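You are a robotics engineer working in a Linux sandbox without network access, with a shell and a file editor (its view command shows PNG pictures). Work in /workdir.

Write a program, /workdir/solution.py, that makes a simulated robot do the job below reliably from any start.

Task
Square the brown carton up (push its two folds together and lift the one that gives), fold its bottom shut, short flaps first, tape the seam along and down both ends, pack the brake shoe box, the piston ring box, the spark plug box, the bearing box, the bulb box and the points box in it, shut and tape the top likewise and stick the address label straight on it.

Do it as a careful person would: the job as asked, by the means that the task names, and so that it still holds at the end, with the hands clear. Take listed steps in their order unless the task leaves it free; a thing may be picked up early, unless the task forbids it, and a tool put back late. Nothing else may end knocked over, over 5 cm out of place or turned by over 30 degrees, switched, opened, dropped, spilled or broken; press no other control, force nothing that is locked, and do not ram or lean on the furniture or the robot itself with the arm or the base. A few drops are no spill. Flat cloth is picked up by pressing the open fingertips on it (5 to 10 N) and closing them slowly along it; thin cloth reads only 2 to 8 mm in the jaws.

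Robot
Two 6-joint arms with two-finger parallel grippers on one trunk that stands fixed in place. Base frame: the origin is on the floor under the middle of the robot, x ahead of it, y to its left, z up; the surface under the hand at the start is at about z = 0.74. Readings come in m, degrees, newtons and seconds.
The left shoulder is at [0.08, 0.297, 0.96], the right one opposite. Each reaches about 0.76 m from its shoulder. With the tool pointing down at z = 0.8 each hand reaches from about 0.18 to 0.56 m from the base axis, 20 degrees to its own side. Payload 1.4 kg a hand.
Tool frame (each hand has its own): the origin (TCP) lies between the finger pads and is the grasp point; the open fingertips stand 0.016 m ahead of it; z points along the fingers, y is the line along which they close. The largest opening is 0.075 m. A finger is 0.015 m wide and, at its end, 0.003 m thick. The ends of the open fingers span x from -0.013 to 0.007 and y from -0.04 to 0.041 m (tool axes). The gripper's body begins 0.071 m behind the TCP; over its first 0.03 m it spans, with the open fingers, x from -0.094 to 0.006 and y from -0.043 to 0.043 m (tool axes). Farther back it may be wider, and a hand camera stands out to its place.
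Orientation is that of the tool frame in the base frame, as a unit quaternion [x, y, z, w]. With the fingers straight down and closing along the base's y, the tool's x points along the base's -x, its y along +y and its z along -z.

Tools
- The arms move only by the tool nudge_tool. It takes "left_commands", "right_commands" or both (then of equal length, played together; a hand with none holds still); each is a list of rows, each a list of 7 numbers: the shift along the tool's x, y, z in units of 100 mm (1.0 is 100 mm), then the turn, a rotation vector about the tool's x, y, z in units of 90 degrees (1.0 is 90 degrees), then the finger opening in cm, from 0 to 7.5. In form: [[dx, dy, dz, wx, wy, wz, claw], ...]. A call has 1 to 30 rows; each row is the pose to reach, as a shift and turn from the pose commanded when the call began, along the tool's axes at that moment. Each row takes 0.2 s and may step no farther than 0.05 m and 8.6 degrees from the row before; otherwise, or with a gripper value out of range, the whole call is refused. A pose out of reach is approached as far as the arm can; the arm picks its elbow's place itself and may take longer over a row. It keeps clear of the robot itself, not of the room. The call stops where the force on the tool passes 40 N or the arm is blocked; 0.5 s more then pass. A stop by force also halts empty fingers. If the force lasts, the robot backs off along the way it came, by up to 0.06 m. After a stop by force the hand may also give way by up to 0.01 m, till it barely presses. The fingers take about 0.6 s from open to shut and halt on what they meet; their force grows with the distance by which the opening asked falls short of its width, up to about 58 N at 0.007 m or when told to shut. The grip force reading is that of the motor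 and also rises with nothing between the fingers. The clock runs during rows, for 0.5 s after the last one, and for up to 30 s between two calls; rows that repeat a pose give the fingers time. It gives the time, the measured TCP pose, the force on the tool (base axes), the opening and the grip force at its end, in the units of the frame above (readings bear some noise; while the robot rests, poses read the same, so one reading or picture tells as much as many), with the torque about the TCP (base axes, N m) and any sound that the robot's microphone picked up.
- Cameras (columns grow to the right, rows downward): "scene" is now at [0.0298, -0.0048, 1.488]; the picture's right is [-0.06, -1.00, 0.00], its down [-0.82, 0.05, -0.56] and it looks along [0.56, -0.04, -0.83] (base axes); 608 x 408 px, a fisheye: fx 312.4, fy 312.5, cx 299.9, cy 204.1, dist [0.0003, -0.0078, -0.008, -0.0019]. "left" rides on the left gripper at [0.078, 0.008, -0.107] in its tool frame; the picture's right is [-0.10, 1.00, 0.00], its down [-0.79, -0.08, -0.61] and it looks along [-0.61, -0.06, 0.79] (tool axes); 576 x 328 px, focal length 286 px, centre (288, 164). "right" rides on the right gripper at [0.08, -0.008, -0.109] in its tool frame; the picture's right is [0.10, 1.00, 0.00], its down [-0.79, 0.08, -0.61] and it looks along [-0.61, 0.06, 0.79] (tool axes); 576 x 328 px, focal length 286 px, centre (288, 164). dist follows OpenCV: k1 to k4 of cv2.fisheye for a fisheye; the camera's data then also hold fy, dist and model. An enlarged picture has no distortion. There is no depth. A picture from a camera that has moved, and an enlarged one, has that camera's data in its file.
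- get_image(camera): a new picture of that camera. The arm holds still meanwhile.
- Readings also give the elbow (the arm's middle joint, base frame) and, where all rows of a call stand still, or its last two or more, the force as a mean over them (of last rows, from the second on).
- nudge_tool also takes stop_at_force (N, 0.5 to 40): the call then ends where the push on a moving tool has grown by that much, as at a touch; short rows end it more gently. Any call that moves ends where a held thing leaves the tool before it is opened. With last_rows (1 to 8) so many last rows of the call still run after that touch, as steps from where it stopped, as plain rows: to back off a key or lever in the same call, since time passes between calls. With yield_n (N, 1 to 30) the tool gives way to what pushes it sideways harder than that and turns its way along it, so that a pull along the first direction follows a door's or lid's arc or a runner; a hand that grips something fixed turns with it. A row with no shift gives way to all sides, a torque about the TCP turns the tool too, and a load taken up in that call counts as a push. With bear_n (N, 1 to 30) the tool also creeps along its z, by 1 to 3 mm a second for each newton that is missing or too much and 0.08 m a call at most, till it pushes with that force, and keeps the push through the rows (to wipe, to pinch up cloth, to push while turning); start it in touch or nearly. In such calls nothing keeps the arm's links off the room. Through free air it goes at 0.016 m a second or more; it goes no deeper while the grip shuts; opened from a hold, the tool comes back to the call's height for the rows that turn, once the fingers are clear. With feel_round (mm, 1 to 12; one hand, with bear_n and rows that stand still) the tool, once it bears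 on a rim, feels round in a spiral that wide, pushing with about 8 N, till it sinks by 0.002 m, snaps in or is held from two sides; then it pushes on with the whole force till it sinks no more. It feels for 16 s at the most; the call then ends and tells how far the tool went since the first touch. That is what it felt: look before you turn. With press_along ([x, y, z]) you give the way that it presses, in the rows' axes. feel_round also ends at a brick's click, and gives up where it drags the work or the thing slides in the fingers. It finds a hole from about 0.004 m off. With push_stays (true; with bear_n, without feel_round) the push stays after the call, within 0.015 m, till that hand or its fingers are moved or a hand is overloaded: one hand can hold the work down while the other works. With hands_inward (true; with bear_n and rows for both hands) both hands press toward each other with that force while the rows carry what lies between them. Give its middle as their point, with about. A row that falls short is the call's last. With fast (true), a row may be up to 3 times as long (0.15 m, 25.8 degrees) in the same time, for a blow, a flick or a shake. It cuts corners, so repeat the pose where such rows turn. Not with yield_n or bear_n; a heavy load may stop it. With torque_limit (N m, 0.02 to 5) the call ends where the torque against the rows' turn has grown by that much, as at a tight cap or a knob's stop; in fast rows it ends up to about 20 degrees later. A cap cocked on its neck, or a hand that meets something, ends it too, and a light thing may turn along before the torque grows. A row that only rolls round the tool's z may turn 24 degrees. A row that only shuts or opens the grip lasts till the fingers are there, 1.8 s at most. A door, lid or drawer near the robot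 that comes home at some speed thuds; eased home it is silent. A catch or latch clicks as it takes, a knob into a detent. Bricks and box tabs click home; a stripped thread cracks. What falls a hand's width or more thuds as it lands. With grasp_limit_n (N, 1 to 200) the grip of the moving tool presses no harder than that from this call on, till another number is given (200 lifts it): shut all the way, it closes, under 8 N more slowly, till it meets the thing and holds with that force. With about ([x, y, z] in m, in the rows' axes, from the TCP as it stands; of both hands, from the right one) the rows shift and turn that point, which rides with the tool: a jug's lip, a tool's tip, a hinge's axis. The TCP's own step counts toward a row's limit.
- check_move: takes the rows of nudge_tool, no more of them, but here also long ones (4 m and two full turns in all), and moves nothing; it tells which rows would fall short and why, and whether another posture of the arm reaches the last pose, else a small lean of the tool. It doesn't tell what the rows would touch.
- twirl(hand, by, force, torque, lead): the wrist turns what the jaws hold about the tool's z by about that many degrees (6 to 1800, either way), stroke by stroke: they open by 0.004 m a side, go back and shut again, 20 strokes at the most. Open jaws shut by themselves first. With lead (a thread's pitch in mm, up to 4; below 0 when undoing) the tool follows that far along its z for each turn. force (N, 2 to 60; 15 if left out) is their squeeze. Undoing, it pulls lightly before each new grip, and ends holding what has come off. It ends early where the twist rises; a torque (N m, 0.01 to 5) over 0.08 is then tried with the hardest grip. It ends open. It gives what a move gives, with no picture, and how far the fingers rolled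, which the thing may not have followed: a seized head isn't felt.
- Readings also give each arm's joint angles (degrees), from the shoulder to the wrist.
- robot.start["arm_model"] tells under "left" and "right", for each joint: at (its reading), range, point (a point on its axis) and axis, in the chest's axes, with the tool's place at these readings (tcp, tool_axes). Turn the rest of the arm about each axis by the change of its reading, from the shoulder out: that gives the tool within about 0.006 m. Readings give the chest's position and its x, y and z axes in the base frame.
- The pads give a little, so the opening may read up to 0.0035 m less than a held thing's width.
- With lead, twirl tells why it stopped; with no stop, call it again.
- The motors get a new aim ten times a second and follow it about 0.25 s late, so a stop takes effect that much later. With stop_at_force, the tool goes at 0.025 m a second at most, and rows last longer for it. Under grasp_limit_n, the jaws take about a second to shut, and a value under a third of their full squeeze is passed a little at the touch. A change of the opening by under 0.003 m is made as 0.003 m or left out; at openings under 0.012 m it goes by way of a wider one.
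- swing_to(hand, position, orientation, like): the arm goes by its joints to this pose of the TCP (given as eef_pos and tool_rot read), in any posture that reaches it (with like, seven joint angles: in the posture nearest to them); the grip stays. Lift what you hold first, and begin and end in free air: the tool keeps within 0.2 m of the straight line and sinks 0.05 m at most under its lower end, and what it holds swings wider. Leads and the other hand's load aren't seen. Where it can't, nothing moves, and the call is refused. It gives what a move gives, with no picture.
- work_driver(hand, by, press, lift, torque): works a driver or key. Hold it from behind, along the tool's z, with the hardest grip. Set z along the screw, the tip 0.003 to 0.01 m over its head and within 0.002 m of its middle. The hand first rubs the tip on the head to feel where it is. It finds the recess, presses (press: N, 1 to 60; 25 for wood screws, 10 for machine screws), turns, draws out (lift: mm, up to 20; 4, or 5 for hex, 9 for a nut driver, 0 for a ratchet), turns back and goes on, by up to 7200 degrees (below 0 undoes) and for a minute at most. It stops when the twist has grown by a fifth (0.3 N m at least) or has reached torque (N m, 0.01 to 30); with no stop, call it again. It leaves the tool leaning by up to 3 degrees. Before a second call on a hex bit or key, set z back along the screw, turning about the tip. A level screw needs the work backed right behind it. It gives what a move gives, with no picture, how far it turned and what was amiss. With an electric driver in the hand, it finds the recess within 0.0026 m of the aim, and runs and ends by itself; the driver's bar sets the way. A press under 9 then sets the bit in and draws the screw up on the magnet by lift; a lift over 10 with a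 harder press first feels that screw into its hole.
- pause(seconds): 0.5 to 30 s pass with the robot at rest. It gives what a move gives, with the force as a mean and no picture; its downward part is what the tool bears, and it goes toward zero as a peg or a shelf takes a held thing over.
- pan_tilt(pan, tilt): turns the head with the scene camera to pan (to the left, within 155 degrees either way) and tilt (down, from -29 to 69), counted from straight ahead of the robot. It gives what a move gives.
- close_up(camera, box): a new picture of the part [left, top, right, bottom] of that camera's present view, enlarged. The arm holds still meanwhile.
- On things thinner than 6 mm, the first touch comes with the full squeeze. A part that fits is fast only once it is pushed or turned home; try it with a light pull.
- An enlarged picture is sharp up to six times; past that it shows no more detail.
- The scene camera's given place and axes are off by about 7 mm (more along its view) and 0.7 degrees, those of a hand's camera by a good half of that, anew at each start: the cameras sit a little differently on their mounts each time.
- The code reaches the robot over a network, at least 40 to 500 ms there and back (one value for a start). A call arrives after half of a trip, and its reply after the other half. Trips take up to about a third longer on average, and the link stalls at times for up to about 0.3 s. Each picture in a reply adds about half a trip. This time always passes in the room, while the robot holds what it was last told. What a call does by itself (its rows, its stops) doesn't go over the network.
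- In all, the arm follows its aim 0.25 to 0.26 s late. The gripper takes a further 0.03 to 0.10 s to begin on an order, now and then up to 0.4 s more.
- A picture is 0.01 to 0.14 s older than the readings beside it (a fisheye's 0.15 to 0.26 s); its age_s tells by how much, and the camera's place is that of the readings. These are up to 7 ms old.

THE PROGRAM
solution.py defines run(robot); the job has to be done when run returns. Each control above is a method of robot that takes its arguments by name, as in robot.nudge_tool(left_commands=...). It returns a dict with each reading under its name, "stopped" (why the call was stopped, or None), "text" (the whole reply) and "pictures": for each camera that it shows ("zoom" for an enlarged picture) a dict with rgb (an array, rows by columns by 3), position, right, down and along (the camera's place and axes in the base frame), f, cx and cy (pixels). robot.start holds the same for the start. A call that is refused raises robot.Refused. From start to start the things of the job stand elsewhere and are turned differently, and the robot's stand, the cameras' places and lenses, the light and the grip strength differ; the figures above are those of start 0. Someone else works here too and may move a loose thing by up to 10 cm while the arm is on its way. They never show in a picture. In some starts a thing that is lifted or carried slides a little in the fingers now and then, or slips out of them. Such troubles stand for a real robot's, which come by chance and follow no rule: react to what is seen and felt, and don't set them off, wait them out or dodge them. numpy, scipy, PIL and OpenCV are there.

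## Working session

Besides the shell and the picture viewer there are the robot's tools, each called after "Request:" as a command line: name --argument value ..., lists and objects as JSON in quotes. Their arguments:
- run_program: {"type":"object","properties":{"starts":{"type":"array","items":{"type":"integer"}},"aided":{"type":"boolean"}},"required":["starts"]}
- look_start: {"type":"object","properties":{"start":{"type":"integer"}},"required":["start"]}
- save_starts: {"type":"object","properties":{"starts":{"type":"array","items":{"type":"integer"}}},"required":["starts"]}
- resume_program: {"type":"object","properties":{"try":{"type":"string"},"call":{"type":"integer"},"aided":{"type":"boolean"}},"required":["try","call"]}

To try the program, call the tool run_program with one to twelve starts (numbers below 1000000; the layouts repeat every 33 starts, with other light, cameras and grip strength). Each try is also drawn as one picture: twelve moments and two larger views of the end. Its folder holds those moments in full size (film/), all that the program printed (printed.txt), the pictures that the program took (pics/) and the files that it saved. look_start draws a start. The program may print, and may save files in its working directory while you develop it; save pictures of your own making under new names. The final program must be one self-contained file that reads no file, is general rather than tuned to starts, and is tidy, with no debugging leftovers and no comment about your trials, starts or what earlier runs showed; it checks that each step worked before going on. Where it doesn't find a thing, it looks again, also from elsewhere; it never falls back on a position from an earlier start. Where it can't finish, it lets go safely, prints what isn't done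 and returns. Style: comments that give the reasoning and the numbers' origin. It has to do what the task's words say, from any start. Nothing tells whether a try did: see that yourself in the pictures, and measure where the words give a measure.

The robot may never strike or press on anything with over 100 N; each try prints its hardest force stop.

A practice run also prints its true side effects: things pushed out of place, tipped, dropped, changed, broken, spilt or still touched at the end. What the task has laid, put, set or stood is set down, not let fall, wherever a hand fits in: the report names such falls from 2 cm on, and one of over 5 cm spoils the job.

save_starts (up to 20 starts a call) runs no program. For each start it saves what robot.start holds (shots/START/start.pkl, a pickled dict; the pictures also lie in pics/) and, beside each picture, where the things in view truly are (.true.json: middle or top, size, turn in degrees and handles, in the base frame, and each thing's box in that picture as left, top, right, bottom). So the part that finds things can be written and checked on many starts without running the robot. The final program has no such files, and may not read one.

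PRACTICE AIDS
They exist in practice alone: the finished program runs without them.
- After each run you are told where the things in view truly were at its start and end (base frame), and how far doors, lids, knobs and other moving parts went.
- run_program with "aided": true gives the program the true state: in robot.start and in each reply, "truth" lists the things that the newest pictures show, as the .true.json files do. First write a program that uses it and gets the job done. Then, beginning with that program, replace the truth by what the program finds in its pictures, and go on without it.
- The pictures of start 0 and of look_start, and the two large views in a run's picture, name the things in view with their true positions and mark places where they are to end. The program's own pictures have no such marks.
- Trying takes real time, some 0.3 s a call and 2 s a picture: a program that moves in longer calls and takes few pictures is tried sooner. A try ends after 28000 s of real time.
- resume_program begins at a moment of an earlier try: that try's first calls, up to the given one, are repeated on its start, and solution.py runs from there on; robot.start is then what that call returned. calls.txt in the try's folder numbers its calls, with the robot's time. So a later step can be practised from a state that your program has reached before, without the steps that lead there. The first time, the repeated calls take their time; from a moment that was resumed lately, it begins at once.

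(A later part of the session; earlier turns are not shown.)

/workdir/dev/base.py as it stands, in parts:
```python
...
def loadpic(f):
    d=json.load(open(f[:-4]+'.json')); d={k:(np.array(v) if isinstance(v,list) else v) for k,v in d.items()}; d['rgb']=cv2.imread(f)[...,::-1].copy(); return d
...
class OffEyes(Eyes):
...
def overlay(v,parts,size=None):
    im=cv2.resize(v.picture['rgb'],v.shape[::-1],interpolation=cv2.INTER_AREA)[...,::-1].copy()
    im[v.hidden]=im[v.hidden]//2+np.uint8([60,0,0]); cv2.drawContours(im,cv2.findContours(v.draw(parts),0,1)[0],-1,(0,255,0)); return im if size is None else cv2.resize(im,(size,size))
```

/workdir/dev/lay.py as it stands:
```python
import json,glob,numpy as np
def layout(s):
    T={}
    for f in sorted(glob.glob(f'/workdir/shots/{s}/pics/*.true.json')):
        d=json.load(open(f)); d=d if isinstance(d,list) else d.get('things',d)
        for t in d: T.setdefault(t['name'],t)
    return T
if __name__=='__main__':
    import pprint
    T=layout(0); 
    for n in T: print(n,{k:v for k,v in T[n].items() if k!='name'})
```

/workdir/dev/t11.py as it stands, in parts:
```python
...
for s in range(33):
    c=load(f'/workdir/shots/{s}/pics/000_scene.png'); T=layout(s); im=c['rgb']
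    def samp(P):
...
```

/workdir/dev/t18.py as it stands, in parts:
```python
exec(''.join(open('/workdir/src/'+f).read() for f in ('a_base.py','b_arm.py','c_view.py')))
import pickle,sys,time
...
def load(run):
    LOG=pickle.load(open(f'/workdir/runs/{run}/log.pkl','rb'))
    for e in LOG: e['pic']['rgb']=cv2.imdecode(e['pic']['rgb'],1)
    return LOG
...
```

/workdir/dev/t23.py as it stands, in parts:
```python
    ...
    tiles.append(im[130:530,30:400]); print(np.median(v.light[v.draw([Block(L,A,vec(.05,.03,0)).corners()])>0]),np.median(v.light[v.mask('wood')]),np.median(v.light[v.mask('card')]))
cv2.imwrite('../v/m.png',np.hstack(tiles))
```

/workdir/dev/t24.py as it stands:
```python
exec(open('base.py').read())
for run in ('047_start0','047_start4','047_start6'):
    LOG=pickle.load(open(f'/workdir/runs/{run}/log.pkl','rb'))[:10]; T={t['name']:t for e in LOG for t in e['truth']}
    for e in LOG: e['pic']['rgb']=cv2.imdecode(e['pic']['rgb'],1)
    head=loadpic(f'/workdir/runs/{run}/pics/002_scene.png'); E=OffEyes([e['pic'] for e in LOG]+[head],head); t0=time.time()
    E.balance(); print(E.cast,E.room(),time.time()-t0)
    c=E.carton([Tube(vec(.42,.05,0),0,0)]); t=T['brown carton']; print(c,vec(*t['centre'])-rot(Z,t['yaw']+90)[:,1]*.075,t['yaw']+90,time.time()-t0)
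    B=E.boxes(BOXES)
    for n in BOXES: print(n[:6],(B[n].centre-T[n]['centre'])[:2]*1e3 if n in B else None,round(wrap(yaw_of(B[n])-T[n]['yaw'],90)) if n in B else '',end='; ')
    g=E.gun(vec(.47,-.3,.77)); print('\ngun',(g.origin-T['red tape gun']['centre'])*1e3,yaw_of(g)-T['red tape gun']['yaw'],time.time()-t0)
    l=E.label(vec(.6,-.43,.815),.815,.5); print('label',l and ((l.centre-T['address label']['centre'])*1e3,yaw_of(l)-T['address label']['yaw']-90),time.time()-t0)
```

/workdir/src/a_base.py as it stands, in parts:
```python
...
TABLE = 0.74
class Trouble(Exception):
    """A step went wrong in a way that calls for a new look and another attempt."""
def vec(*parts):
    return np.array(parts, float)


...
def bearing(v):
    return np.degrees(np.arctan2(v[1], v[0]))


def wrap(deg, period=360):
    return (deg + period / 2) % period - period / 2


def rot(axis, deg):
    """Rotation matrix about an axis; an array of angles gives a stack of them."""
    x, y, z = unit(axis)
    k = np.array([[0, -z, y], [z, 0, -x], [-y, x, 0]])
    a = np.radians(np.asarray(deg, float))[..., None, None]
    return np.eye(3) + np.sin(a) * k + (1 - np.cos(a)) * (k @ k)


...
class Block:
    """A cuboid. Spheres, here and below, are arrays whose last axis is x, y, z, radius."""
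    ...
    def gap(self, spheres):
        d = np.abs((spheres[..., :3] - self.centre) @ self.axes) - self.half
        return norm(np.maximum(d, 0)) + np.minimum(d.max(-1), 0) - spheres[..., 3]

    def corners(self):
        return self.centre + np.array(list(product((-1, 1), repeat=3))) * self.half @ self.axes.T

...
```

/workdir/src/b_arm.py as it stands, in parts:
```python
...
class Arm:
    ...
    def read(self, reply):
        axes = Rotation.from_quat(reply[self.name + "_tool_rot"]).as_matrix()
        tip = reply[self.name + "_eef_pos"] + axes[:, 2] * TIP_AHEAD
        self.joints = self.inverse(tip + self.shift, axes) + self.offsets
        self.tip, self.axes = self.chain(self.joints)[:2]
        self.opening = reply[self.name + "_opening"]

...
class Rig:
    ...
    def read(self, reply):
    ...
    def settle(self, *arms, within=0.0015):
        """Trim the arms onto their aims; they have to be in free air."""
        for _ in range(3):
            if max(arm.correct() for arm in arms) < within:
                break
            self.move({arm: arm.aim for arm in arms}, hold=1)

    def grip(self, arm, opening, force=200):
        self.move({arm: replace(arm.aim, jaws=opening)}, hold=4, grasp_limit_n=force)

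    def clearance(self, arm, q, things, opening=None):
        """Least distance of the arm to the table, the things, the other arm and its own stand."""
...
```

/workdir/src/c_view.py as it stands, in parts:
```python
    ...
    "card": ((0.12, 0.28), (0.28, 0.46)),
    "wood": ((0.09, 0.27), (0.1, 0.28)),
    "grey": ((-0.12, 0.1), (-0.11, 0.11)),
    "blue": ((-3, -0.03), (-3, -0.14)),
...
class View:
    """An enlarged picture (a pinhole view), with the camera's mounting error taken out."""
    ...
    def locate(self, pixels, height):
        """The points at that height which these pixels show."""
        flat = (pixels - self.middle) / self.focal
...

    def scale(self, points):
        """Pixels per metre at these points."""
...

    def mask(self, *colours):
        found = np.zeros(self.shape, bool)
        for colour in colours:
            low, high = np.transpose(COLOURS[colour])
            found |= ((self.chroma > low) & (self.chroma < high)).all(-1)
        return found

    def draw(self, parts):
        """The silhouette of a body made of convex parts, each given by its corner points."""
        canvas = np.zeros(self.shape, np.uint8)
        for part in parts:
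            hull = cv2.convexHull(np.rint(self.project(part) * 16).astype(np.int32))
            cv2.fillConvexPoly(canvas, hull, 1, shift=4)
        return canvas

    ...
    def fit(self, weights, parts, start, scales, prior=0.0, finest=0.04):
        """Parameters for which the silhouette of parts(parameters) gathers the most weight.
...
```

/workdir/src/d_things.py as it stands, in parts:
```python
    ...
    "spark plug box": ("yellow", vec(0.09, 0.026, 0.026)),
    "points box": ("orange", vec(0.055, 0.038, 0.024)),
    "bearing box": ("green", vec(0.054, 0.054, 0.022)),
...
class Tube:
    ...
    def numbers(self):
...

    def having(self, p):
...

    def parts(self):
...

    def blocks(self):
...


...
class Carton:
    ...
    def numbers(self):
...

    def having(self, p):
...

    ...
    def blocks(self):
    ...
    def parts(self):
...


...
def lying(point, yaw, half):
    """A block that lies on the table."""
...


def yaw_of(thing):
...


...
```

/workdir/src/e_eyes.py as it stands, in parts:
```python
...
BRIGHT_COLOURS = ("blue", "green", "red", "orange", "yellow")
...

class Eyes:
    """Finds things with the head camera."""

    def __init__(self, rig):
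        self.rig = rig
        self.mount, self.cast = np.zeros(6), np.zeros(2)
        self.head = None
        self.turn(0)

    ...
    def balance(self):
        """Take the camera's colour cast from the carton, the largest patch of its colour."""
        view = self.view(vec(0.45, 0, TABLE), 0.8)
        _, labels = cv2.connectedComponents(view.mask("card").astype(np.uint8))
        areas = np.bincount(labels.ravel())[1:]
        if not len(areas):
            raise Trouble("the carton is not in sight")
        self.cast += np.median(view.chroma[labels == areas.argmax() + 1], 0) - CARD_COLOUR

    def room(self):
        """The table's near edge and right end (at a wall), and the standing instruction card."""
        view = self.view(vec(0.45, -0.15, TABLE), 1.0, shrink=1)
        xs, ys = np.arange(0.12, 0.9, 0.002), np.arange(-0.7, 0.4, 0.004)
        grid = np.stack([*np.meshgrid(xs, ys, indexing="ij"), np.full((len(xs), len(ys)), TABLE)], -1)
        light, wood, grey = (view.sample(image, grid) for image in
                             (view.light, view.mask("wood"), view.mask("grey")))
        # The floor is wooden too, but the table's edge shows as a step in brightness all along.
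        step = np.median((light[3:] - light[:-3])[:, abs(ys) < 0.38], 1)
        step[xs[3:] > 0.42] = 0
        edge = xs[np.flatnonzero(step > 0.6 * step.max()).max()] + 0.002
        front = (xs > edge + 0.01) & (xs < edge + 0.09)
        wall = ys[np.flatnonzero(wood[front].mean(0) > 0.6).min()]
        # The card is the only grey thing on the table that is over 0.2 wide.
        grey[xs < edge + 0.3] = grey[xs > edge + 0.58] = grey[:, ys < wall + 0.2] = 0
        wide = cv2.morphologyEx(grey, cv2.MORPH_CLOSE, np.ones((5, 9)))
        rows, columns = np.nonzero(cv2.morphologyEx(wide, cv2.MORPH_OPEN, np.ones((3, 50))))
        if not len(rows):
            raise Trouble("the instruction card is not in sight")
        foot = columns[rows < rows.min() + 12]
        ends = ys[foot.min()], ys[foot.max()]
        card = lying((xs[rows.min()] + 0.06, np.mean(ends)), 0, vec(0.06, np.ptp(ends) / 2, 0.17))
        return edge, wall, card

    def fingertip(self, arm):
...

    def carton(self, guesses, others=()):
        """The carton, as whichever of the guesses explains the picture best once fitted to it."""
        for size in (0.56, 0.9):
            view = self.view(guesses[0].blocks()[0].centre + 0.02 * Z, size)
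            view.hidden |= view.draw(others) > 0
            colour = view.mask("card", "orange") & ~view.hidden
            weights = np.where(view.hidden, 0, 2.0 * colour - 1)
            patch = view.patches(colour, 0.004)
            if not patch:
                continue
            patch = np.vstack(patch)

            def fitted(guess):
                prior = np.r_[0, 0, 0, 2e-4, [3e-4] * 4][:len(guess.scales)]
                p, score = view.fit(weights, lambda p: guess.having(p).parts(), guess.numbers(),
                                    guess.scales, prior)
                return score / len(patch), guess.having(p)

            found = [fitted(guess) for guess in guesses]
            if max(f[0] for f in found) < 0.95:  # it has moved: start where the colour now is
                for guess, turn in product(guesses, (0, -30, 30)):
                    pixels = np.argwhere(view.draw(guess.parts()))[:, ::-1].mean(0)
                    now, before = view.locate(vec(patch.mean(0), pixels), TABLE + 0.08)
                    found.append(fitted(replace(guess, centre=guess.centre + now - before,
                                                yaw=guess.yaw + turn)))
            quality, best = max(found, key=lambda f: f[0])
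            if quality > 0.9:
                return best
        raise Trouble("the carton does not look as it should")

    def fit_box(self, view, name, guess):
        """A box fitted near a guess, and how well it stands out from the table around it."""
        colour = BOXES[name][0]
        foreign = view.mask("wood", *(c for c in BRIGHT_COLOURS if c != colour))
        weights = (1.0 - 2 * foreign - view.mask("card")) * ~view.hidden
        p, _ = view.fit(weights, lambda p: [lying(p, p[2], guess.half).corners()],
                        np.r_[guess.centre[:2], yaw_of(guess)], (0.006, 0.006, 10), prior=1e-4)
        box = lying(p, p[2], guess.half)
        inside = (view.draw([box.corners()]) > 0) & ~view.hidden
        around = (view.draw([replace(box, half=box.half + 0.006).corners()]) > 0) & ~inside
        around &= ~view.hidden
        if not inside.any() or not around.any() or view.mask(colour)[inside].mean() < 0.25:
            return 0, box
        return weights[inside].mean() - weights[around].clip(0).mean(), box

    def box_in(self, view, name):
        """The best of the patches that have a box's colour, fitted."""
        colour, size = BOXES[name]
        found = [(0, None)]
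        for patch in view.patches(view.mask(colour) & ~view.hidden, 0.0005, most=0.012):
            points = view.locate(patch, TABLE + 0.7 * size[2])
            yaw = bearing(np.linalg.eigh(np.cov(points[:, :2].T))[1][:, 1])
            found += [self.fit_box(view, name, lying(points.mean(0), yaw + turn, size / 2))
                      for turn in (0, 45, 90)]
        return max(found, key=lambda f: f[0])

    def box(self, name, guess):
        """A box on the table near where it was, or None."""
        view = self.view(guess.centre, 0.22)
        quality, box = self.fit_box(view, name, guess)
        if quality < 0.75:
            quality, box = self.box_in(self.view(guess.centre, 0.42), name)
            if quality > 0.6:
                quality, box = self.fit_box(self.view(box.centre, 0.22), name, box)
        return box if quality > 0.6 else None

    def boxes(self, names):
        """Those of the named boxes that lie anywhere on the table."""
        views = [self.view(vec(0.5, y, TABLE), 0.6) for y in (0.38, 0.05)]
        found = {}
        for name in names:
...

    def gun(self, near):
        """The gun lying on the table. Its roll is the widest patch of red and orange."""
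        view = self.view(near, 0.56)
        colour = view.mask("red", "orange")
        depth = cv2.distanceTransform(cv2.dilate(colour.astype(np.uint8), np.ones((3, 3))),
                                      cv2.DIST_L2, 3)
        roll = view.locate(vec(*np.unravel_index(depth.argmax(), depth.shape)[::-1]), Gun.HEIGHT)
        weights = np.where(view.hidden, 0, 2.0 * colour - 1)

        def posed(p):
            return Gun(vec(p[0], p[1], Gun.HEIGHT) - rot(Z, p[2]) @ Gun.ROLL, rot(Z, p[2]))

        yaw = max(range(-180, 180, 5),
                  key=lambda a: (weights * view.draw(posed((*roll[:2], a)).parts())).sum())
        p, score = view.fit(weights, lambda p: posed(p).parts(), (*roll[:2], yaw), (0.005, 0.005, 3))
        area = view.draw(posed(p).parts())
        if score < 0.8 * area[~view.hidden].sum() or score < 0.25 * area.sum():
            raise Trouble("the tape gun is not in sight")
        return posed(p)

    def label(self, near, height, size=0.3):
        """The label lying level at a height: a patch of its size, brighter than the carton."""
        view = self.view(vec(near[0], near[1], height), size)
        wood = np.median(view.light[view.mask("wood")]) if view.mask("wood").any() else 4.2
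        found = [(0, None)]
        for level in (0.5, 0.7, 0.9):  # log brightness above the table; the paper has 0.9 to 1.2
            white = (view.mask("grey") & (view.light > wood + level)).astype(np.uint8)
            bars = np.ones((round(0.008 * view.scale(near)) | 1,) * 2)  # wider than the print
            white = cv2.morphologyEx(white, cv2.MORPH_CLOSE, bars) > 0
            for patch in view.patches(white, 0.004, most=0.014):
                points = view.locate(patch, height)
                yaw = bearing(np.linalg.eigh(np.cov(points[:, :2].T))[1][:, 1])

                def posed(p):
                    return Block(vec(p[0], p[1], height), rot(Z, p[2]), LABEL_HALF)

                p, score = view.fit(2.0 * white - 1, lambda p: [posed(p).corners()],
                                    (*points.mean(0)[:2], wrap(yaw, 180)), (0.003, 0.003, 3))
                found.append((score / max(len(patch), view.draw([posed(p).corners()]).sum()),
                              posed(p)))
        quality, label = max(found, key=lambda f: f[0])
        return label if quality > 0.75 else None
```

View /workdir/v/m.png

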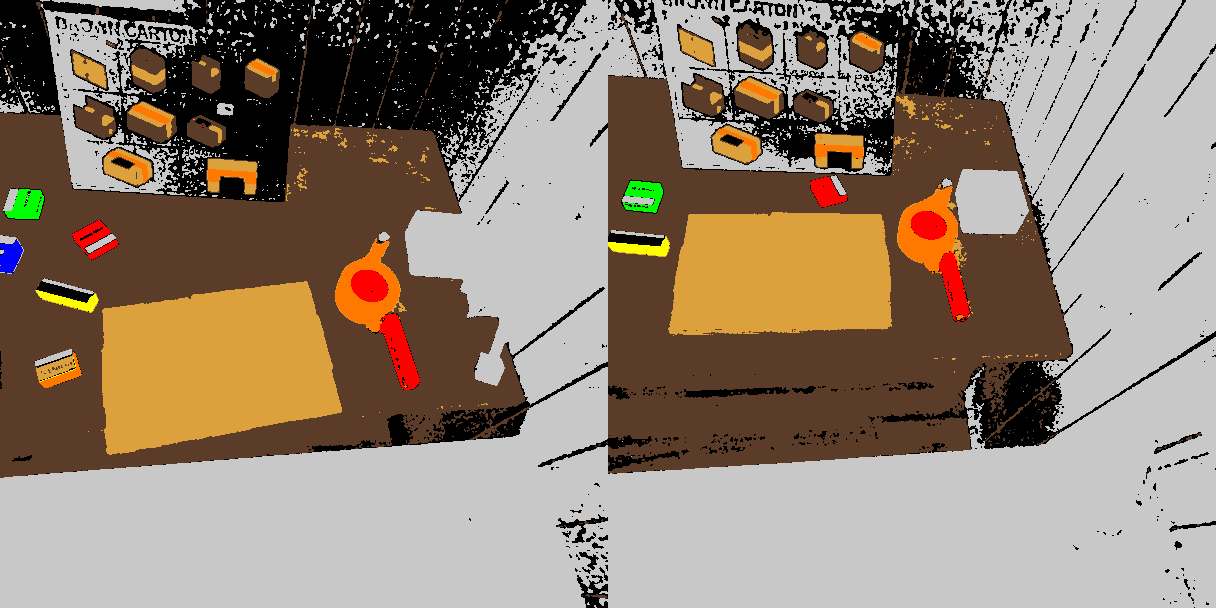

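```bash
cd /workdir/src; python3 - <<'E'
s=open('c_view.py').read()
s=s.replace('"wood": ((0.09, 0.27), (0.1, 0.28)),','"wood": ((0.1, 0.27), (0.1, 0.28)),').replace('"grey": ((-0.12, 0.1), (-0.11, 0.11)),','"grey": ((-0.12, 0.1), (-0.11, 0.17)),')
open('c_view.py','w').write(s)
s=open('e_eyes.py').read()
a=s.index('    def carton('); b=s.index('    def fit_box(')
s=s[:a]+'''    def carton(self, guesses, others=()):
        """The carton, as whichever of the guesses explains the picture best once fitted to it."""
        for size in (0.56, 0.9):
            view = self.view(guesses[0].blocks()[0].centre + 0.02 * Z, size)
            view.hidden |= (view.draw(others) > 0) | view.mask("orange")  # tape is orange
            card = view.mask("card") & ~view.hidden
            weights = np.where(view.hidden, 0, 2.0 * card - 1)
            patches = view.patches(card, 0.0035)
            if not patches:
                continue

            def fitted(guess):
                prior = np.r_[0, 0, 0, 2e-4, [3e-4] * 4][:len(guess.scales)]
                p, score = view.fit(weights, lambda p: guess.having(p).parts(), guess.numbers(),
                                    guess.scales, prior)
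                shape = view.draw(guess.having(p).parts())
                area = sum(len(patch) for patch in patches
                           if len(patch) > 0.2 * shape.sum() or shape[*patch.T[::-1]].mean() > 0.3)
                return score / max(area, (weights * shape).clip(0).sum(), 1), guess.having(p)

            found = [fitted(guess) for guess in guesses]
            if max(f[0] for f in found) < 0.95:  # it has moved: start where the colour now is
                for guess, turn in product(guesses, (0, -30, 30)):
                    pixels = np.argwhere(view.draw(guess.parts()))[:, ::-1].mean(0)
                    now, before = view.locate(vec(np.vstack(patches).mean(0), pixels), TABLE + 0.08)
                    found.append(fitted(replace(guess, centre=guess.centre + now - before,
                                                yaw=guess.yaw + turn)))
            quality, best = max(found, key=lambda f: f[0])
            if quality > 0.9:
                return best
        raise Trouble("the carton does not look as it should")

'''+s[b:]
s=s.replace('view.mask(colour)[inside].mean() < 0.25','view.mask(colour)[inside].mean() < 0.12').replace('0.0005, most=0.012','0.0003, most=0.012')
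s=s.replace('shape[*patch.T[::-1]]','shape[patch[:, 1], patch[:, 0]]').replace('''                           if len(patch) > 0.2 * shape.sum() or shape[patch[:, 1], patch[:, 0]].mean() > 0.3)''','''                           if len(patch) > 0.2 * shape.sum()
                           or shape[patch[:, 1], patch[:, 0]].mean() > 0.3)''')
open('e_eyes.py','w').write(s)
E
cd ../dev; sed -i 's/print(E.cast,E.room(),time.time()-t0)/r=E.room(); print(E.cast,r[:2],r[2].centre,r[2].half,time.time()-t0)/' t24.py; python3 t24.py
```

```text
[ 0.001 -0.047] (np.float64(0.2420000000000001), np.float64(-0.5279999999999998)) [0.766 0.078 0.91 ] [0.06 0.21 0.17] 0.21351933479309082
Tube(centre=array([0.337, 0.079, 0.   ]), yaw=np.float64(6.75), rise=np.float64(0.0), taped=False) [0.353 0.004 0.742] 7.0 0.33063626289367676
brake  [-12.918  -0.463] 1; bulb b [-9.818 -0.648] 1; spark  [-11.064   0.229] 0; points None ; bearin [-13.926  -0.083] 1; piston [-11.965   1.533] 0; 
gun [-5.645  3.197  0.   ] -0.25 3.5942022800445557
label (array([-6.465,  6.383,  0.   ]), np.float64(-0.37228546797001627)) 3.727741241455078
[ 0.004 -0.022] (np.float64(0.3440000000000002), np.float64(-0.4399999999999997)) [0.832 0.082 0.91 ] [0.06  0.214 0.17 ] 0.18970298767089844
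Tube(centre=array([0.527, 0.151, 0.   ]), yaw=np.float64(-0.25), rise=np.float64(1.5), taped=False) [0.528 0.08  0.742] 0.0 0.30350232124328613
brake  [-0.505 -0.717] 0; bulb b None ; spark  [-2.049 -1.366] 0; points None ; bearin [-1.517 -1.297] -1; piston [-3.131 -3.498] 0; 
gun [-3.288 -6.055  0.   ] -0.375 3.8994996547698975
label (array([-4.781, -5.744,  0.   ]), np.float64(-0.6453839257875416)) 4.0488362312316895
[-0.023 -0.048] (np.float64(0.30200000000000016), np.float64(-0.5839999999999999)) [0.714 0.062 0.91 ] [0.06  0.334 0.17 ] 0.19567584991455078
Tube(centre=array([0.424, 0.008, 0.   ]), yaw=np.float64(1.0), rise=np.float64(1.0), taped=False) [ 0.428 -0.07   0.742] 0.0 0.3098587989807129
brake  [-14.468   3.304] 0; bulb b [-9.115  2.041] 1; spark  [-12.467   5.075] 1; points None ; bearin [-6.243  6.307] 2; piston [-7.634  2.813] 0; 
gun [1.766 2.575 0.   ] 0.9375 3.9673924446105957
label None 4.136882066726685
```

```bash
cd /workdir/dev; cat > t25.py <<'E'
exec(open('base.py').read())
for run in ('047_start0','047_start4','047_start6'):
    LOG=pickle.load(open(f'/workdir/runs/{run}/log.pkl','rb'))[:10]; T={t['name']:t for e in LOG for t in e['truth']}
    for e in LOG: e['pic']['rgb']=cv2.imdecode(e['pic']['rgb'],1)
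    for e in LOG:
        if e['tag'] in BOXES:
            v=View(e['pic'],np.zeros(6),0,1); t=T[e['tag']]; c=vec(*t['centre'])+vec(-.007,0,t['size'][2]/2); m=v.draw([Block(c,rot(Z,t['yaw']),vec(*t['size'])*vec(.3,.3,0)).corners()])>0
            px=e['pic']['rgb'][m].astype(float); s=px.max(1)-px.min(1); k=s>=np.percentile(s,60); print(e['tag'][:6],np.median(px[k],0),np.median(v.chroma[m][k],0),end=' | ')
        if e['tag']=='flat': v=View(e['pic'],np.zeros(6),0,1); print('card',np.percentile(e['pic']['rgb'][v.mask('card')],[50,99],0).ravel())
    print()
E
python3 t25.py
```

```text
card [217. 177. 128. 255. 216. 157.]
brake  [158. 198. 255.] [-0.218 -0.245] | piston [255. 132. 125.] [0.639 0.052] | spark  [255. 255. 174.] [0.    0.369] | bearin [138. 206. 158.] [-0.392  0.262] | bulb b [253. 253. 253.] [0.003 0.001] | points [255. 219. 147.] [0.148 0.393] | 
card [180. 146. 102. 222. 184. 134.]
brake  [144. 174. 229.] [-0.186 -0.267] | piston [186.  71.  62.] [0.925 0.126] | spark  [244. 241. 169.] [0.016 0.347] | bearin [134. 188. 144.] [-0.327  0.261] | bulb b [243. 240. 236.] [0.011 0.02 ] | points [244. 203. 148.] [0.181 0.306] | 
card [173. 144. 104. 212. 178. 133.]
brake  [135. 169. 237.] [-0.22 -0.33] | piston [247. 118. 112.] [0.719 0.052] | spark  [255. 249. 139.] [0.025 0.565] | bearin [ 81. 138.  98.] [-0.51   0.328] | bulb b [191. 193. 193.] [-0.008 -0.   ] | points [255. 199. 142.] [0.24  0.334] | 
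```

```bash
cd /workdir/src; python3 - <<'E'
s=open('e_eyes.py').read()
a=s.index('    def fit_box('); b=s.index('    def gun(')
s=s[:a]+'''    def fit_box(self, view, name, guess):
        """A box fitted near a guess, and how well it stands out from the table around it."""
        colour = BOXES[name][0]
        foreign = view.mask("wood", "card", *(c for c in BRIGHT_COLOURS if c != colour))
        if colour == "orange":  # glare on its top gives it the carton's colour
            foreign &= ~(view.mask("card") & (view.light > view.table_light() + 0.6))
        weights = (1.0 - 2 * foreign) * ~view.hidden
        p, _ = view.fit(weights, lambda p: [lying(p, p[2], guess.half).corners()],
                        np.r_[guess.centre[:2], yaw_of(guess)], (0.006, 0.006, 10), prior=1e-4)
        box = lying(p, p[2], guess.half)
        inside = (view.draw([box.corners()]) > 0) & ~view.hidden
        around = (view.draw([replace(box, half=box.half + 0.006).corners()]) > 0) & ~inside
        around &= ~view.hidden
        if not inside.any() or not around.any() or view.mask(colour)[inside].mean() < 0.12:
            return 0, box
        return weights[inside].mean() - weights[around].clip(0).mean(), box

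    def box_in(self, view, name):
        """The best of the patches that have a box's colour, fitted."""
        colour, size = BOXES[name]
        found = [(0, None)]
        for patch in view.patches(view.mask(colour) & ~view.hidden, 0.0003, most=0.012):
            points = view.locate(patch, TABLE + 0.7 * size[2])
            yaw = bearing(np.linalg.eigh(np.cov(points[:, :2].T))[1][:, 1])
            found += [self.fit_box(view, name, lying(points.mean(0), yaw + turn, size / 2))
                      for turn in (0, 45, 90)]
        return max(found, key=lambda f: f[0])

    def beside(self, carton, point, size):
        """A view in which the carton counts as hiding what is behind it."""
        view = self.view(point, size)
        view.hidden |= view.mask("card") & (cv2.dilate(view.draw(carton.parts()), None) > 0)
        return view

    def box(self, name, guess, carton):
        """A box on the table near where it was, or None."""
        quality, box = self.fit_box(self.beside(carton, guess.centre, 0.22), name, guess)
        if quality < 0.75:
            quality, box = self.box_in(self.beside(carton, guess.centre, 0.42), name)
            if quality > 0.6:
                quality, box = self.fit_box(self.beside(carton, box.centre, 0.22), name, box)
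        return box if quality > 0.6 else None

    def boxes(self, names, carton):
        """Those of the named boxes that lie anywhere on the table."""
        views = [self.beside(carton, vec(0.5, y, TABLE), 0.6) for y in (0.38, 0.05)]
        found = {}
        for name in names:
            quality, box = max((self.box_in(view, name) for view in views), key=lambda f: f[0])
            if quality > 0.55 and (box := self.box(name, box, carton)):
                found[name] = box
        return found

'''+s[b:]
s=s.replace('''        wood = np.median(view.light[view.mask("wood")]) if view.mask("wood").any() else 4.2
''','').replace("(view.light > wood + level))","(view.light > view.table_light() + level))").replace('''            white = (view.mask("grey") & (view.light > view.table_light() + level)).astype(np.uint8)
            bars = np.ones((round(0.008 * view.scale(near)) | 1,) * 2)  # wider than the print
            white = cv2.morphologyEx(white, cv2.MORPH_CLOSE, bars) > 0
''','''            white = view.mask("grey") & (view.light > view.table_light() + level)
            bars = np.ones((round(0.008 * view.scale(near)) | 1,) * 2)  # wider than the print
            white = cv2.morphologyEx(white.astype(np.uint8), cv2.MORPH_CLOSE, bars) > 0
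''')
open('e_eyes.py','w').write(s)
s=open('c_view.py').read()
s=s.replace('''    def draw(self, parts):''','''    def table_light(self):
        wood = self.light[self.mask("wood")]
        return np.median(wood if len(wood) else self.light)

    def draw(self, parts):''')
open('c_view.py','w').write(s)
E
cd ../dev; python3 - <<'E'
s=open('t24.py').read().replace('E.boxes(BOXES)','E.boxes(BOXES,c)').replace("if n in B else '',end","if n in B else '',round(E.fit_box(E.beside(c,vec(*T[n]['centre']),.22),n,lying(T[n]['centre'],T[n]['yaw'],BOXES[n][1]/2))[0],2),end")
open('t24.py','w').write(s)
E
python3 t24.py | grep -v '^Tube'
```

```text
[ 0.001 -0.047] (np.float64(0.2420000000000001), np.float64(-0.5279999999999998)) [0.766 0.078 0.91 ] [0.06 0.21 0.17] 0.23976707458496094
brake  [-12.918  -0.463] 1 0.98; bulb b [-9.818 -0.648] 1 0.93; spark  [-10.258   1.16 ] 1 0.95; points None  0.07; bearin [-13.926  -0.083] 1 0.98; piston [-11.965   1.533] 0 0.98; 
gun [-5.645  3.197  0.   ] -0.25 5.19354510307312
label (array([-6.465,  6.383,  0.   ]), np.float64(-0.37228546797001627)) 5.328024864196777
[ 0.004 -0.022] (np.float64(0.3440000000000002), np.float64(-0.4399999999999997)) [0.832 0.082 0.91 ] [0.06  0.214 0.17 ] 0.1996140480041504
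brake  [-0.505 -0.717] 0 0.95; bulb b None  0.86; spark  [-1.849 -1.2  ] 0 0.98; points None  0.07; bearin [-1.517 -1.297] -1 0.95; piston [-3.131 -3.498] 0 0.88; 
gun [-3.288 -6.055  0.   ] -0.375 4.823959827423096
label (array([-4.781, -5.744,  0.   ]), np.float64(-0.6453839257875416)) 4.988673210144043
[-0.023 -0.048] (np.float64(0.30200000000000016), np.float64(-0.5839999999999999)) [0.714 0.062 0.91 ] [0.06  0.334 0.17 ] 0.21194148063659668
brake  [-14.468   3.304] 0 0.98; bulb b [-9.115  2.041] 1 0.96; spark  [-12.357   4.74 ] 1 0.93; points None  0.04; bearin [-6.243  6.307] 2 0.97; piston [-7.634  2.813] 0 0.97; 
gun [1.766 2.575 0.   ] 0.9375 4.97321629524231
label None 5.1635003089904785
```

```bash
cd /workdir/dev; cat > t25.py <<'E'
exec(open('base.py').read())
tiles=[]
for run in ('047_start0','047_start4'):
    LOG=pickle.load(open(f'/workdir/runs/{run}/log.pkl','rb'))[:10]; T={t['name']:t for e in LOG for t in e['truth']}
    for e in LOG: e['pic']['rgb']=cv2.imdecode(e['pic']['rgb'],1)
    head=loadpic(f'/workdir/runs/{run}/pics/002_scene.png'); E=OffEyes([e['pic'] for e in LOG]+[head],head)
    E.balance(); v=E.view(vec(*T['points box']['centre']),.22); print(v.table_light(),np.percentile(v.light[v.mask('card')],[10,50,90]))
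    im=np.zeros((*v.shape,3),np.uint8)
    for c,col in dict(card=(60,160,220),wood=(40,60,90),grey=(200,200,200),blue=(255,0,0),green=(0,255,0),red=(0,0,255),orange=(0,120,255),yellow=(0,255,255)).items(): im[v.mask(c)]=col
    tiles+=[im,overlay(v,[])]
    v=E.view(vec(.5,.38,TABLE),.6)
    for p in v.patches(v.mask('grey'),.0003): print(v.locate(p.mean(0),.76),round(len(p)/v.scale(v.locate(p.mean(0),.74))**2,4),end=';')
cv2.imwrite('../v/m.png',np.hstack(tiles))
E
python3 t25.py
```

```text
4.973285 [5.246 5.308 5.335]
[0.845 0.399 0.76 ] 0.0459;[0.774 0.191 0.76 ] 0.0005;[0.726 0.812 0.76 ] 0.0134;[0.671 0.381 0.76 ] 0.0007;[0.585 0.412 0.76 ] 0.0016;[0.573 0.213 0.76 ] 0.0006;[0.522 0.629 0.76 ] 0.0035;[0.528 0.743 0.76 ] 0.0035;[0.481 0.255 0.76 ] 0.0006;[0.375 0.629 0.76 ] 0.0036;[0.339 0.36  0.76 ] 0.0041;[0.351 0.26  0.76 ] 0.0006;[0.201 0.514 0.76 ] 0.0011;4.887619 [5.243 5.286 5.301]
[0.824 0.206 0.76 ] 0.0163;[0.838 0.196 0.76 ] 0.0005;[0.852 0.892 0.76 ] 0.007;[0.753 0.508 0.76 ] 0.0016;[0.669 0.348 0.76 ] 0.0007;[0.637 0.733 0.76 ] 0.0034;[0.654 0.825 0.76 ] 0.0005;[0.591 0.335 0.76 ] 0.0006;[0.496 0.713 0.76 ] 0.0021;[0.417 0.506 0.76 ] 0.0043;[0.425 0.436 0.76 ] 0.0005;[0.286 0.401 0.76 ] 0.0127;[0.251 0.419 0.76 ] 0.0004;[0.201 0.422 0.76 ] 0.0135;
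```

View /workdir/v/m.png

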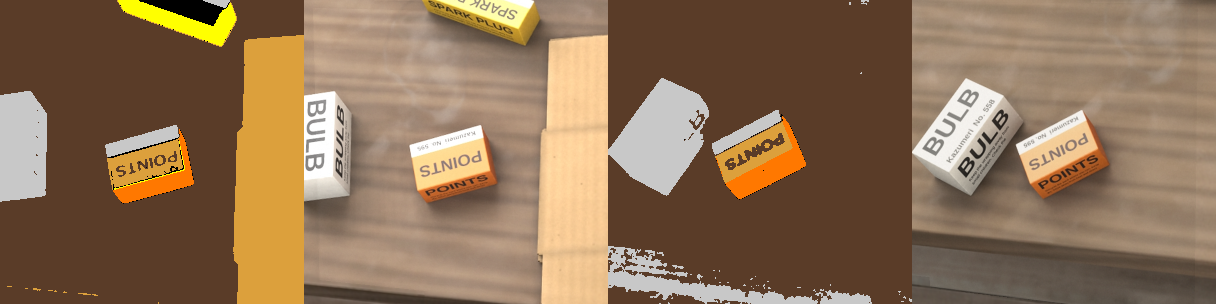

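```bash
cd /workdir/src; python3 - <<'E'
s=open('e_eyes.py').read()
s=s.replace('''            foreign &= ~(view.mask("card") & (view.light > view.table_light() + 0.6))
        weights = (1.0 - 2 * foreign) * ~view.hidden
''','''            foreign &= ~(view.mask("card") & (view.light > view.table_light() + 0.1))
        foreign = cv2.morphologyEx(foreign.astype(np.uint8), cv2.MORPH_OPEN,
                                   view.brush(guess.centre, 0.004))  # print is not table
        weights = (1.0 - 2 * foreign) * ~view.hidden
''')
s=s.replace('''            yaw = bearing(np.linalg.eigh(np.cov(points[:, :2].T))[1][:, 1])
            found += [self.fit_box(view, name, lying(points.mean(0), yaw + turn, size / 2))
                      for turn in (0, 45, 90)]
''','''            middle = points.mean(0)
            if middle[0] > self.edge - 0.01 and self.card.gap(np.r_[middle, 0]) > 0:
                found += [self.fit_box(view, name, lying(middle, long_way(points) + turn, size / 2))
                          for turn in (0, 45, 90)]
''')
s=s.replace('''            bars = np.ones((round(0.008 * view.scale(near)) | 1,) * 2)  # wider than the print
            white = cv2.morphologyEx(white.astype(np.uint8), cv2.MORPH_CLOSE, bars) > 0
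''','''            white = cv2.morphologyEx(white.astype(np.uint8), cv2.MORPH_CLOSE,
                                     view.brush(near, 0.008)) > 0  # wider than the print
''').replace('''                yaw = bearing(np.linalg.eigh(np.cov(points[:, :2].T))[1][:, 1])

''','''
''').replace("wrap(yaw, 180))","long_way(points))")
s=s.replace('''class Eyes:''','''def long_way(points):
    """The bearing, within 90 degrees of straight ahead, along which the points spread most."""
    return wrap(bearing(np.linalg.eigh(np.cov(points[:, :2].T))[1][:, 1]), 180)


class Eyes:''')
s=s.replace("        self.head = None\n","        self.head = self.edge = self.wall = self.card = None\n")
s=s.replace('''"""The table's near edge and right end (at a wall), and the standing instruction card."""''','''"""Find the table's near edge, its right end (a wall) and the standing instruction card."""''')
s=s.replace("        edge = xs[np.flatnonzero","        self.edge = edge = xs[np.flatnonzero").replace("        wall = ys[np.flat","        self.wall = ys[np.flat").replace("ys < wall + 0.2] = 0","ys < self.wall + 0.2] = 0")
s=s.replace('''        rows, columns = np.nonzero(cv2.morphologyEx(wide, cv2.MORPH_OPEN, np.ones((3, 50))))''','''        wide = cv2.morphologyEx(wide, cv2.MORPH_OPEN, np.ones((3, 51)), borderValue=0)
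        rows, columns = np.nonzero(wide)''')
s=s.replace('''        card = lying((xs[rows.min()] + 0.06, np.mean(ends)), 0, vec(0.06, np.ptp(ends) / 2, 0.17))
        return edge, wall, card
''','''        self.card = lying((xs[rows.min()] + 0.1, np.mean(ends)), 0, vec(0.1, np.ptp(ends) / 2, 0.17))
''')
open('e_eyes.py','w').write(s)
s=open('c_view.py').read()
s=s.replace('''    def mask(self, *colours):''','''    def brush(self, point, size):
        return np.ones((round(size * self.scale(point)) | 1,) * 2, np.uint8)

    def mask(self, *colours):''')
open('c_view.py','w').write(s)
E
cd ../dev; sed -i 's/r=E.room(); print(E.cast,r\[:2\],r\[2\].centre,r\[2\].half/E.room(); print(E.cast,E.edge,E.wall,E.card.centre,E.card.half/' t24.py; python3 t24.py | grep -v '^Tube'
cat > t26.py <<'E'
exec(open('base.py').read())
from lay import layout
for s in range(33):
    head=loadpic(f'/workdir/shots/{s}/pics/000_scene.png'); E=OffEyes([head],head); T=layout(s)
    try: E.balance(); E.room(); print(s,'edge %.3f wall %.3f foot %.3f y %.2f..%.2f'%(E.edge,E.wall,E.card.centre[0]-.1,E.card.centre[1]-E.card.half[1],E.card.centre[1]+E.card.half[1]),T.get('address label',{}).get('centre'),E.cast,end=' | ' if s%2==0 else '\n')
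    except Exception as e: print(s,repr(e))
E
python3 t26.py
```

```text
[ 0.001 -0.047] 0.2420000000000001 -0.5279999999999998 [0.806 0.074 0.91 ] [0.1  0.21 0.17] 0.21445894241333008
brake  [-12.918  -0.463] 1 0.98; bulb b [-9.818 -0.648] 1 0.93; spark  [-10.258   1.16 ] 1 0.95; points [-10.205  -0.065] 0 0.96; bearin [-13.926  -0.083] 1 0.98; piston [-11.965   1.533] 0 0.98; 
gun [-5.645  3.197  0.   ] -0.25 4.306920528411865
label (array([-6.465,  6.383,  0.   ]), np.float64(-0.37228546797001627)) 4.445729732513428
[ 0.004 -0.022] 0.3440000000000002 -0.4399999999999997 [0.872 0.078 0.91 ] [0.1   0.214 0.17 ] 0.19856739044189453
brake  [-0.505 -0.717] 0 0.95; bulb b [-1.557  1.534] -1 0.89; spark  [-1.849 -1.2  ] 0 0.98; points [-2.604 -0.041] 0 0.96; bearin [-1.517 -1.297] -1 0.95; piston [-3.131 -3.498] 0 0.86; 
gun [-3.288 -6.055  0.   ] -0.375 3.7499775886535645
label (array([-4.781, -5.744,  0.   ]), np.float64(-0.6453839257875416)) 3.9032771587371826
[-0.023 -0.048] 0.30200000000000016 -0.5839999999999999 [ 0.766 -0.064  0.91 ] [0.1   0.212 0.17 ] 0.19147610664367676
brake  [-14.468   3.304] 0 0.98; bulb b None  0.96; spark  [-12.357   4.74 ] 1 0.94; points [-12.357   0.625] 0 0.98; bearin [-6.243  6.307] 2 0.97; piston [-7.767  2.804] 0 0.97; 
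gun [1.766 2.575 0.   ] 0.9375 3.790639877319336
label None 3.954218864440918
0 edge 0.242 wall -0.372 foot 0.548 y -0.17..0.07 [0.535, -0.438, 0.815] [ 0.01  -0.044] | 1 edge 0.304 wall -0.644 foot 0.604 y -0.31..-0.08 [0.588, -0.539, 0.815] [-0.008 -0.044]
2 edge 0.352 wall -0.472 foot 0.800 y -0.27..0.11 [0.767, -0.427, 0.815] [ 0.002 -0.023] | 3 edge 0.262 wall -0.508 foot 0.562 y -0.28..-0.08 None [-0.011 -0.066]
4 edge 0.344 wall -0.412 foot 0.644 y -0.21..0.08 [0.643, -0.325, 0.815] [ 0.003 -0.014] | 5 edge 0.306 wall -0.508 foot 0.612 y -0.31..-0.03 [0.598, -0.497, 0.815] [-0.026 -0.045]
6 edge 0.246 wall -0.516 foot 0.546 y -0.21..0.01 [0.543, -0.475, 0.815] [-0.026 -0.048] | 7 edge 0.344 wall -0.464 foot 0.644 y -0.26..0.08 [0.652, -0.493, 0.815] [ 0.021 -0.019]
8 edge 0.202 wall -0.356 foot 0.610 y -0.16..0.16 None [0.053 0.007] | 9 edge 0.260 wall -0.380 foot 0.630 y -0.18..0.08 [0.604, -0.384, 0.815] [-0.036 -0.028]
10 edge 0.298 wall -0.424 foot 0.600 y -0.22..0.02 [0.692, -0.375, 0.815] [-0.025 -0.037] | 11 edge 0.310 wall -0.568 foot 0.610 y -0.37..-0.12 [0.593, -0.425, 0.815] [-0.002 -0.051]
12 edge 0.298 wall -0.452 foot 0.598 y -0.25..0.04 [0.586, -0.444, 0.815] [-0.041 -0.057] | 13 edge 0.260 wall -0.432 foot 0.560 y -0.22..-0.02 None [-0.015 -0.026]
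14 edge 0.356 wall -0.344 foot 0.656 y -0.14..0.19 [0.456, -0.399, 0.815] [ 0.011 -0.033] | 15 edge 0.204 wall -0.336 foot 0.504 y -0.04..0.16 [0.563, -0.333, 0.815] [-0.024 -0.057]
16 edge 0.292 wall -0.444 foot 0.592 y -0.18..0.02 [0.593, -0.425, 0.815] [-0.015 -0.03 ] | 17 edge 0.350 wall -0.372 foot 0.650 y -0.17..0.13 [0.643, -0.375, 0.815] [-0.016 -0.053]
18 edge 0.206 wall -0.356 foot 0.506 y 0.19..0.40 [0.493, -0.475, 0.815] [ 0.008 -0.02 ] | 19 edge 0.194 wall -0.444 foot 0.494 y -0.18..0.02 [0.512, -0.449, 0.815] [-0.014 -0.05 ]
20 edge 0.194 wall -0.448 foot 0.502 y -0.25..-0.05 [0.625, -0.453, 0.815] [ 0.035 -0.021] | 21 edge 0.296 wall -0.440 foot 0.644 y -0.24..0.04 [0.593, -0.325, 0.815] [-0.007 -0.04 ]
22 edge 0.186 wall -0.376 foot 0.514 y -0.12..0.08 [0.621, -0.344, 0.815] [ 0.024 -0.043] | 23 edge 0.248 wall -0.612 foot 0.548 y -0.29..-0.07 [0.531, -0.531, 0.815] [-0.004 -0.031]
24 edge 0.214 wall -0.368 foot 0.530 y -0.08..0.12 [0.501, -0.401, 0.815] [ 0.052 -0.027] | 25 edge 0.302 wall -0.384 foot 0.602 y -0.18..0.13 [0.593, -0.375, 0.815] [-0.032 -0.05 ]
26 edge 0.196 wall -0.468 foot 0.638 y -0.27..0.06 [0.471, -0.535, 0.815] [ 0.01  -0.049] | 27 edge 0.292 wall -0.392 foot 0.688 y -0.19..0.11 [0.691, -0.433, 0.815] [-0.032 -0.051]
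28 edge 0.234 wall -0.580 foot 0.584 y 0.04..0.24 [0.563, -0.545, 0.815] [-0.04  -0.054] | 29 edge 0.208 wall -0.588 foot 0.548 y -0.24..-0.04 [0.604, -0.497, 0.815] [ 0.019 -0.032]
30 edge 0.256 wall -0.540 foot 0.556 y -0.23..0.40 [0.53, -0.482, 0.815] [ 0.03  -0.028] | 31 edge 0.294 wall -0.424 foot 0.594 y -0.22..0.09 [0.664, -0.404, 0.815] [-0.022 -0.069]
32 edge 0.316 wall -0.536 foot 0.616 y -0.34..-0.12 [0.573, -0.546, 0.815] [ 0.018 -0.013] | 
```

```bash
cd /workdir/src; python3 - <<'E'
s=open('e_eyes.py').read()
s=s.replace('''        step = np.median((light[3:] - light[:-3])[:, abs(ys) < 0.38], 1)
        step[xs[3:] > 0.42] = 0
''','''        counted = (wood[4:] > 0) & (abs(ys) < 0.4)
        step = np.ma.median(np.ma.array(light[4:] - light[:-4], mask=~counted), 1).filled(0)
        step[(xs[4:] > 0.42) | (counted.sum(1) < 50)] = 0
''').replace("step.max()).max()] + 0.002","step.max()).max()]")
s=s.replace('''        _, labels = cv2.connectedComponents(view.mask("card").astype(np.uint8))
        areas = np.bincount(labels.ravel())[1:]
        if not len(areas):
            raise Trouble("the carton is not in sight")
        self.cast += np.median(view.chroma[labels == areas.argmax() + 1], 0) - CARD_COLOUR
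''','''        for _ in range(3):
            patches = view.patches(view.mask("card") & (view.light > view.table_light()), 0.002)
            if not patches:
                raise Trouble("the carton is not in sight")
            columns, rows = max(patches, key=len).T
            cast = np.median(view.chroma[rows, columns], 0) - CARD_COLOUR
            self.cast = self.cast + cast
            view.chroma -= cast
''')
open('e_eyes.py','w').write(s)
E
cd ../dev; python3 t24.py | grep -v '^Tube\|^gun\|^label'; python3 t26.py | grep -o 'edge [0-9.]*\|Trouble.*' | tr '\n' ' '
```

```text
[ 0.001 -0.047] 0.2400000000000001 -0.5279999999999998 [0.806 0.074 0.91 ] [0.1  0.21 0.17] 0.24354028701782227
brake  [-12.918  -0.463] 1 0.98; bulb b [-9.818 -0.648] 1 0.93; spark  [-10.258   1.16 ] 1 0.95; points [-10.205  -0.065] 0 0.96; bearin [-14.179  -0.026] 0 0.98; piston [-12.01   1.56] 0 0.98; 
[ 0.003 -0.022] 0.3420000000000002 -0.4399999999999997 [0.872 0.078 0.91 ] [0.1   0.214 0.17 ] 0.2134864330291748
brake  [ 0.227 -0.721] 0 0.95; bulb b [-1.557  1.534] -1 0.89; spark  [-1.849 -1.2  ] 0 0.98; points [-2.604 -0.041] 0 0.96; bearin [-1.517 -1.297] -1 0.95; piston [-3.131 -3.498] 0 0.86; 
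[-0.024 -0.048] 0.2440000000000001 -0.5839999999999999 [ 0.766 -0.064  0.91 ] [0.1   0.212 0.17 ] 0.1919567584991455
brake  [-14.468   3.304] 0 0.98; bulb b [-9.104  2.061] 0 0.96; spark  [-12.357   4.74 ] 1 0.94; points [-12.357   0.625] 0 0.97; bearin [-6.243  6.307] 2 0.97; piston [-7.634  2.813] 0 0.97; 
edge 0.240 edge 0.302 edge 0.350 edge 0.258 edge 0.342 edge 0.304 edge 0.244 edge 0.340 edge 0.200 edge 0.256 edge 0.296 edge 0.308 edge 0.296 edge 0.256 edge 0.248 edge 0.202 edge 0.290 edge 0.346 edge 0.202 edge 0.192 edge 0.192 edge 0.294 edge 0.184 edge 0.246 edge 0.210 edge 0.298 edge 0.196 edge 0.290 edge 0.232 edge 0.206 edge 0.254 edge 0.292 edge 0.312 
```

```bash
cd /workdir; for f in $(grep -l '0\?\.258' runs/0*/solution.py | tail -1); do echo $f; awk '/^def run\(/{buf=""} {buf=buf"\n"$0} END{print buf}' $f | cut -c1-420; cat $(dirname $f)/printed.txt | cut -c1-200 | tail -12; done; grep -h '^    *quarter(\|; quarter(' runs/0*/solution.py | sort | uniq -c | cut -c1-260;  grep -h 'turn_short(B,C,y\b\|turn_long(B,C,y\b' runs/0*/solution.py | sort | uniq | cut -c1-260
```

```text
runs/010_start6/solution.py

def run(robot):
    B=Bot(robot); c,R0,ax,ay=cf(B); D=R0@DOWN
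    pl=c+ay*.04; pr=c-ay*.19
    B.go(left=(tip(pl+Z*.1,D),D,0),right=(tip(pr+Z*.1,D),D,0))
    B.go(left=(tip(pl-Z*.004,D),),right=(tip(pr-Z*.004,D),),v=.02); B.st()
    d=V(-.04,.02,0)
    B.go(left=(B.L.cp+d,),right=(B.Rt.cp+d,),v=.01); B.st(); tr(B,'drag')
    B.go(left=(B.L.cp+Z*.06,),right=(B.Rt.cp+Z*.06,)); tr(B)
    c,R0,ax,ay=cf(B)
    RL=R0@rot(X,-20)@DOWN; RR=R0@rot(X,15)@DOWN
    pl=c+ay*.128; pr=c-ay*.275
    B.go(left=[(tip(pl+Z*.06,RL),RL,0),(tip(pl-Z*.006,RL),)],right=[(tip(pr+Z*.06,RR),RR,0),(tip(pr-Z*.006,RR),)],v=.02); B.st()
    B.go(left=(tip(c+ay*.112-Z*.003,RL),),right=(tip(c-ay*.258-Z*.002,RR),),v=.005); B.st(); tr(B)
    B.pic('scene')
    h=c-ay*.11+Z*.002
    for a in (3,6,10,20,30,45,60,75,90):
        RR=R0@rot(X,15+min(a,45)*.6)@DOWN; RL=R0@rot(X,-20-min(a,60)*.4)@DOWN
        p=h+.140*(-ay*np.cos(np.radians(a))+Z*np.sin(np.radians(a)))-ay*.002
        B.go(right=(tip(p,RR),RR),left=(tip(c+ay*.112-Z*.002,RL),RL),v=.008); B.st(a,'r'); tr(B)
        if a in (20,60,90): B.pic('scene')
    B.go(right=(B.Rt.cp-ay*.03,),v=.008); tr(B,'back')
    B.go(right=(B.Rt.cp-ay*.03,),v=.008); tr(B,'back')
    B.go(right=(B.Rt.cp-ay*.06,),v=.008); tr(B,'back')
    B.pic('scene'); tr(B)
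45 t=19.3 r p=[ 0.4169 -0.232   0.8378] err=[  0.  -24.3 -15.1] rerr=[-6.4 -0.4 -0.4] F=[-0.2 -5.6 -0.3] T=[-0.11  0.    0.03] op=0.0 gr=45.7
 19.3 C[0.415, 0.027, 0.765] y-89.0 t12 lw=2 ltf=0 lbf=0 bw=178 ftf=0 fbf=0
60 t=21.0 r p=[ 0.4211 -0.1998  0.8632] err=[  4.7 -21.1 -11.9] rerr=[-5.5 -1.6 -0.1] F=[-0.7 -4.   0.1] T=[-0.18 -0.04  0.09] op=0.0 gr=45.8
 21.0 C[0.416, 0.028, 0.745] y-89.0 t2 lw=41 ltf=0 lbf=0 bw=139 ftf=0 bbf=0 btf=0
75 t=23.0 r p=[ 0.4183 -0.1593  0.8877] err=[  2.5 -14.4  -1.4] rerr=[-2.2 -0.4 -1.2] F=[-0.7 -5.1  2.6] T=[-0.1   0.03  0.05] op=0.0 gr=45.5
 23.0 C[0.417, 0.027, 0.742] y-90.0 t0 lw=63.5 lbf=0 ltf=0 bw=116.5 rbf=-0 bbf=0 fbf=0
90 t=24.7 r p=[ 0.4181 -0.1138  0.9022] err=[ 3.  -5.1  8.3] rerr=[ 0.6 -0.1 -0.9] F=[-3.  -3.5  2.2] T=[-0.07  0.03  0.05] op=0.0 gr=46.0
 24.7 C[0.417, 0.027, 0.743] y-90.0 t1 lw=83 lbf=0 ltf=0 rbf=-0 bw=97 fbf=0 bbf=0
back 26.4 C[0.416, 0.027, 0.744] y-90.0 t0 lw=72.7 lbf=0 ltf=0 bw=107.3 rbf=-0 bbf=0 fbf=0
back 27.9 C[0.417, 0.022, 0.742] y-90.0 t0 lw=27.9 bw=152.1 ltf=0 lbf=0 bbf=0 btf=0 rbf=-0
back 30.2 C[0.417, 0.022, 0.742] y-90.0 t0 lw=27.9 ltf=0 lbf=0 bw=152.1 ftf=0 fbf=0 rbf=-0
 30.2 C[0.417, 0.022, 0.742] y-90.0 t0 lw=27.9 ltf=0 lbf=0 bw=152.1 ftf=0 fbf=0 rbf=-0
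      1     quarter(B,C,R0,-.017,.83,.885,.832,dx=.01,n=7,dy=.04); C,y,R0=walls(B); print(C,y)
      1     quarter(B,C,R0,-.038,.868,.925,.74+.077+.038,dx=.04,n=7); C,y,R0=walls(B); print(C,y)
      1     quarter(B,C,R0,-.038,.875,.935,.74+.077+.038,dx=.04,n=7); C,y,R0=walls(B); print(C,y)
      2     quarter(B,C,R0,-.04,.855,.925,.74+.077+.04,dx=.02); ends(B)
      3     quarter(B,C,R0,-.04,.855,.925,.74+.077+.04,dx=0)
      1     quarter(B,C,R0,-.042,.82,.90,.835,dx=.05,n=7,dy=.03); C,y,R0=walls(B); print(C,y)
    if y>6: turn_short(B,C,y,V(.42,.04,0),-5,top); C,y,R0=state(B)
    turn_long(B,C,y,V(.405,.03,0),66,top); C,y,R0=state(B)
    turn_long(B,C,y,W,66,top); C,y,R0=state(B)
    turn_short(B,C,y,W,27,top); C,y,R0=state(B)
```

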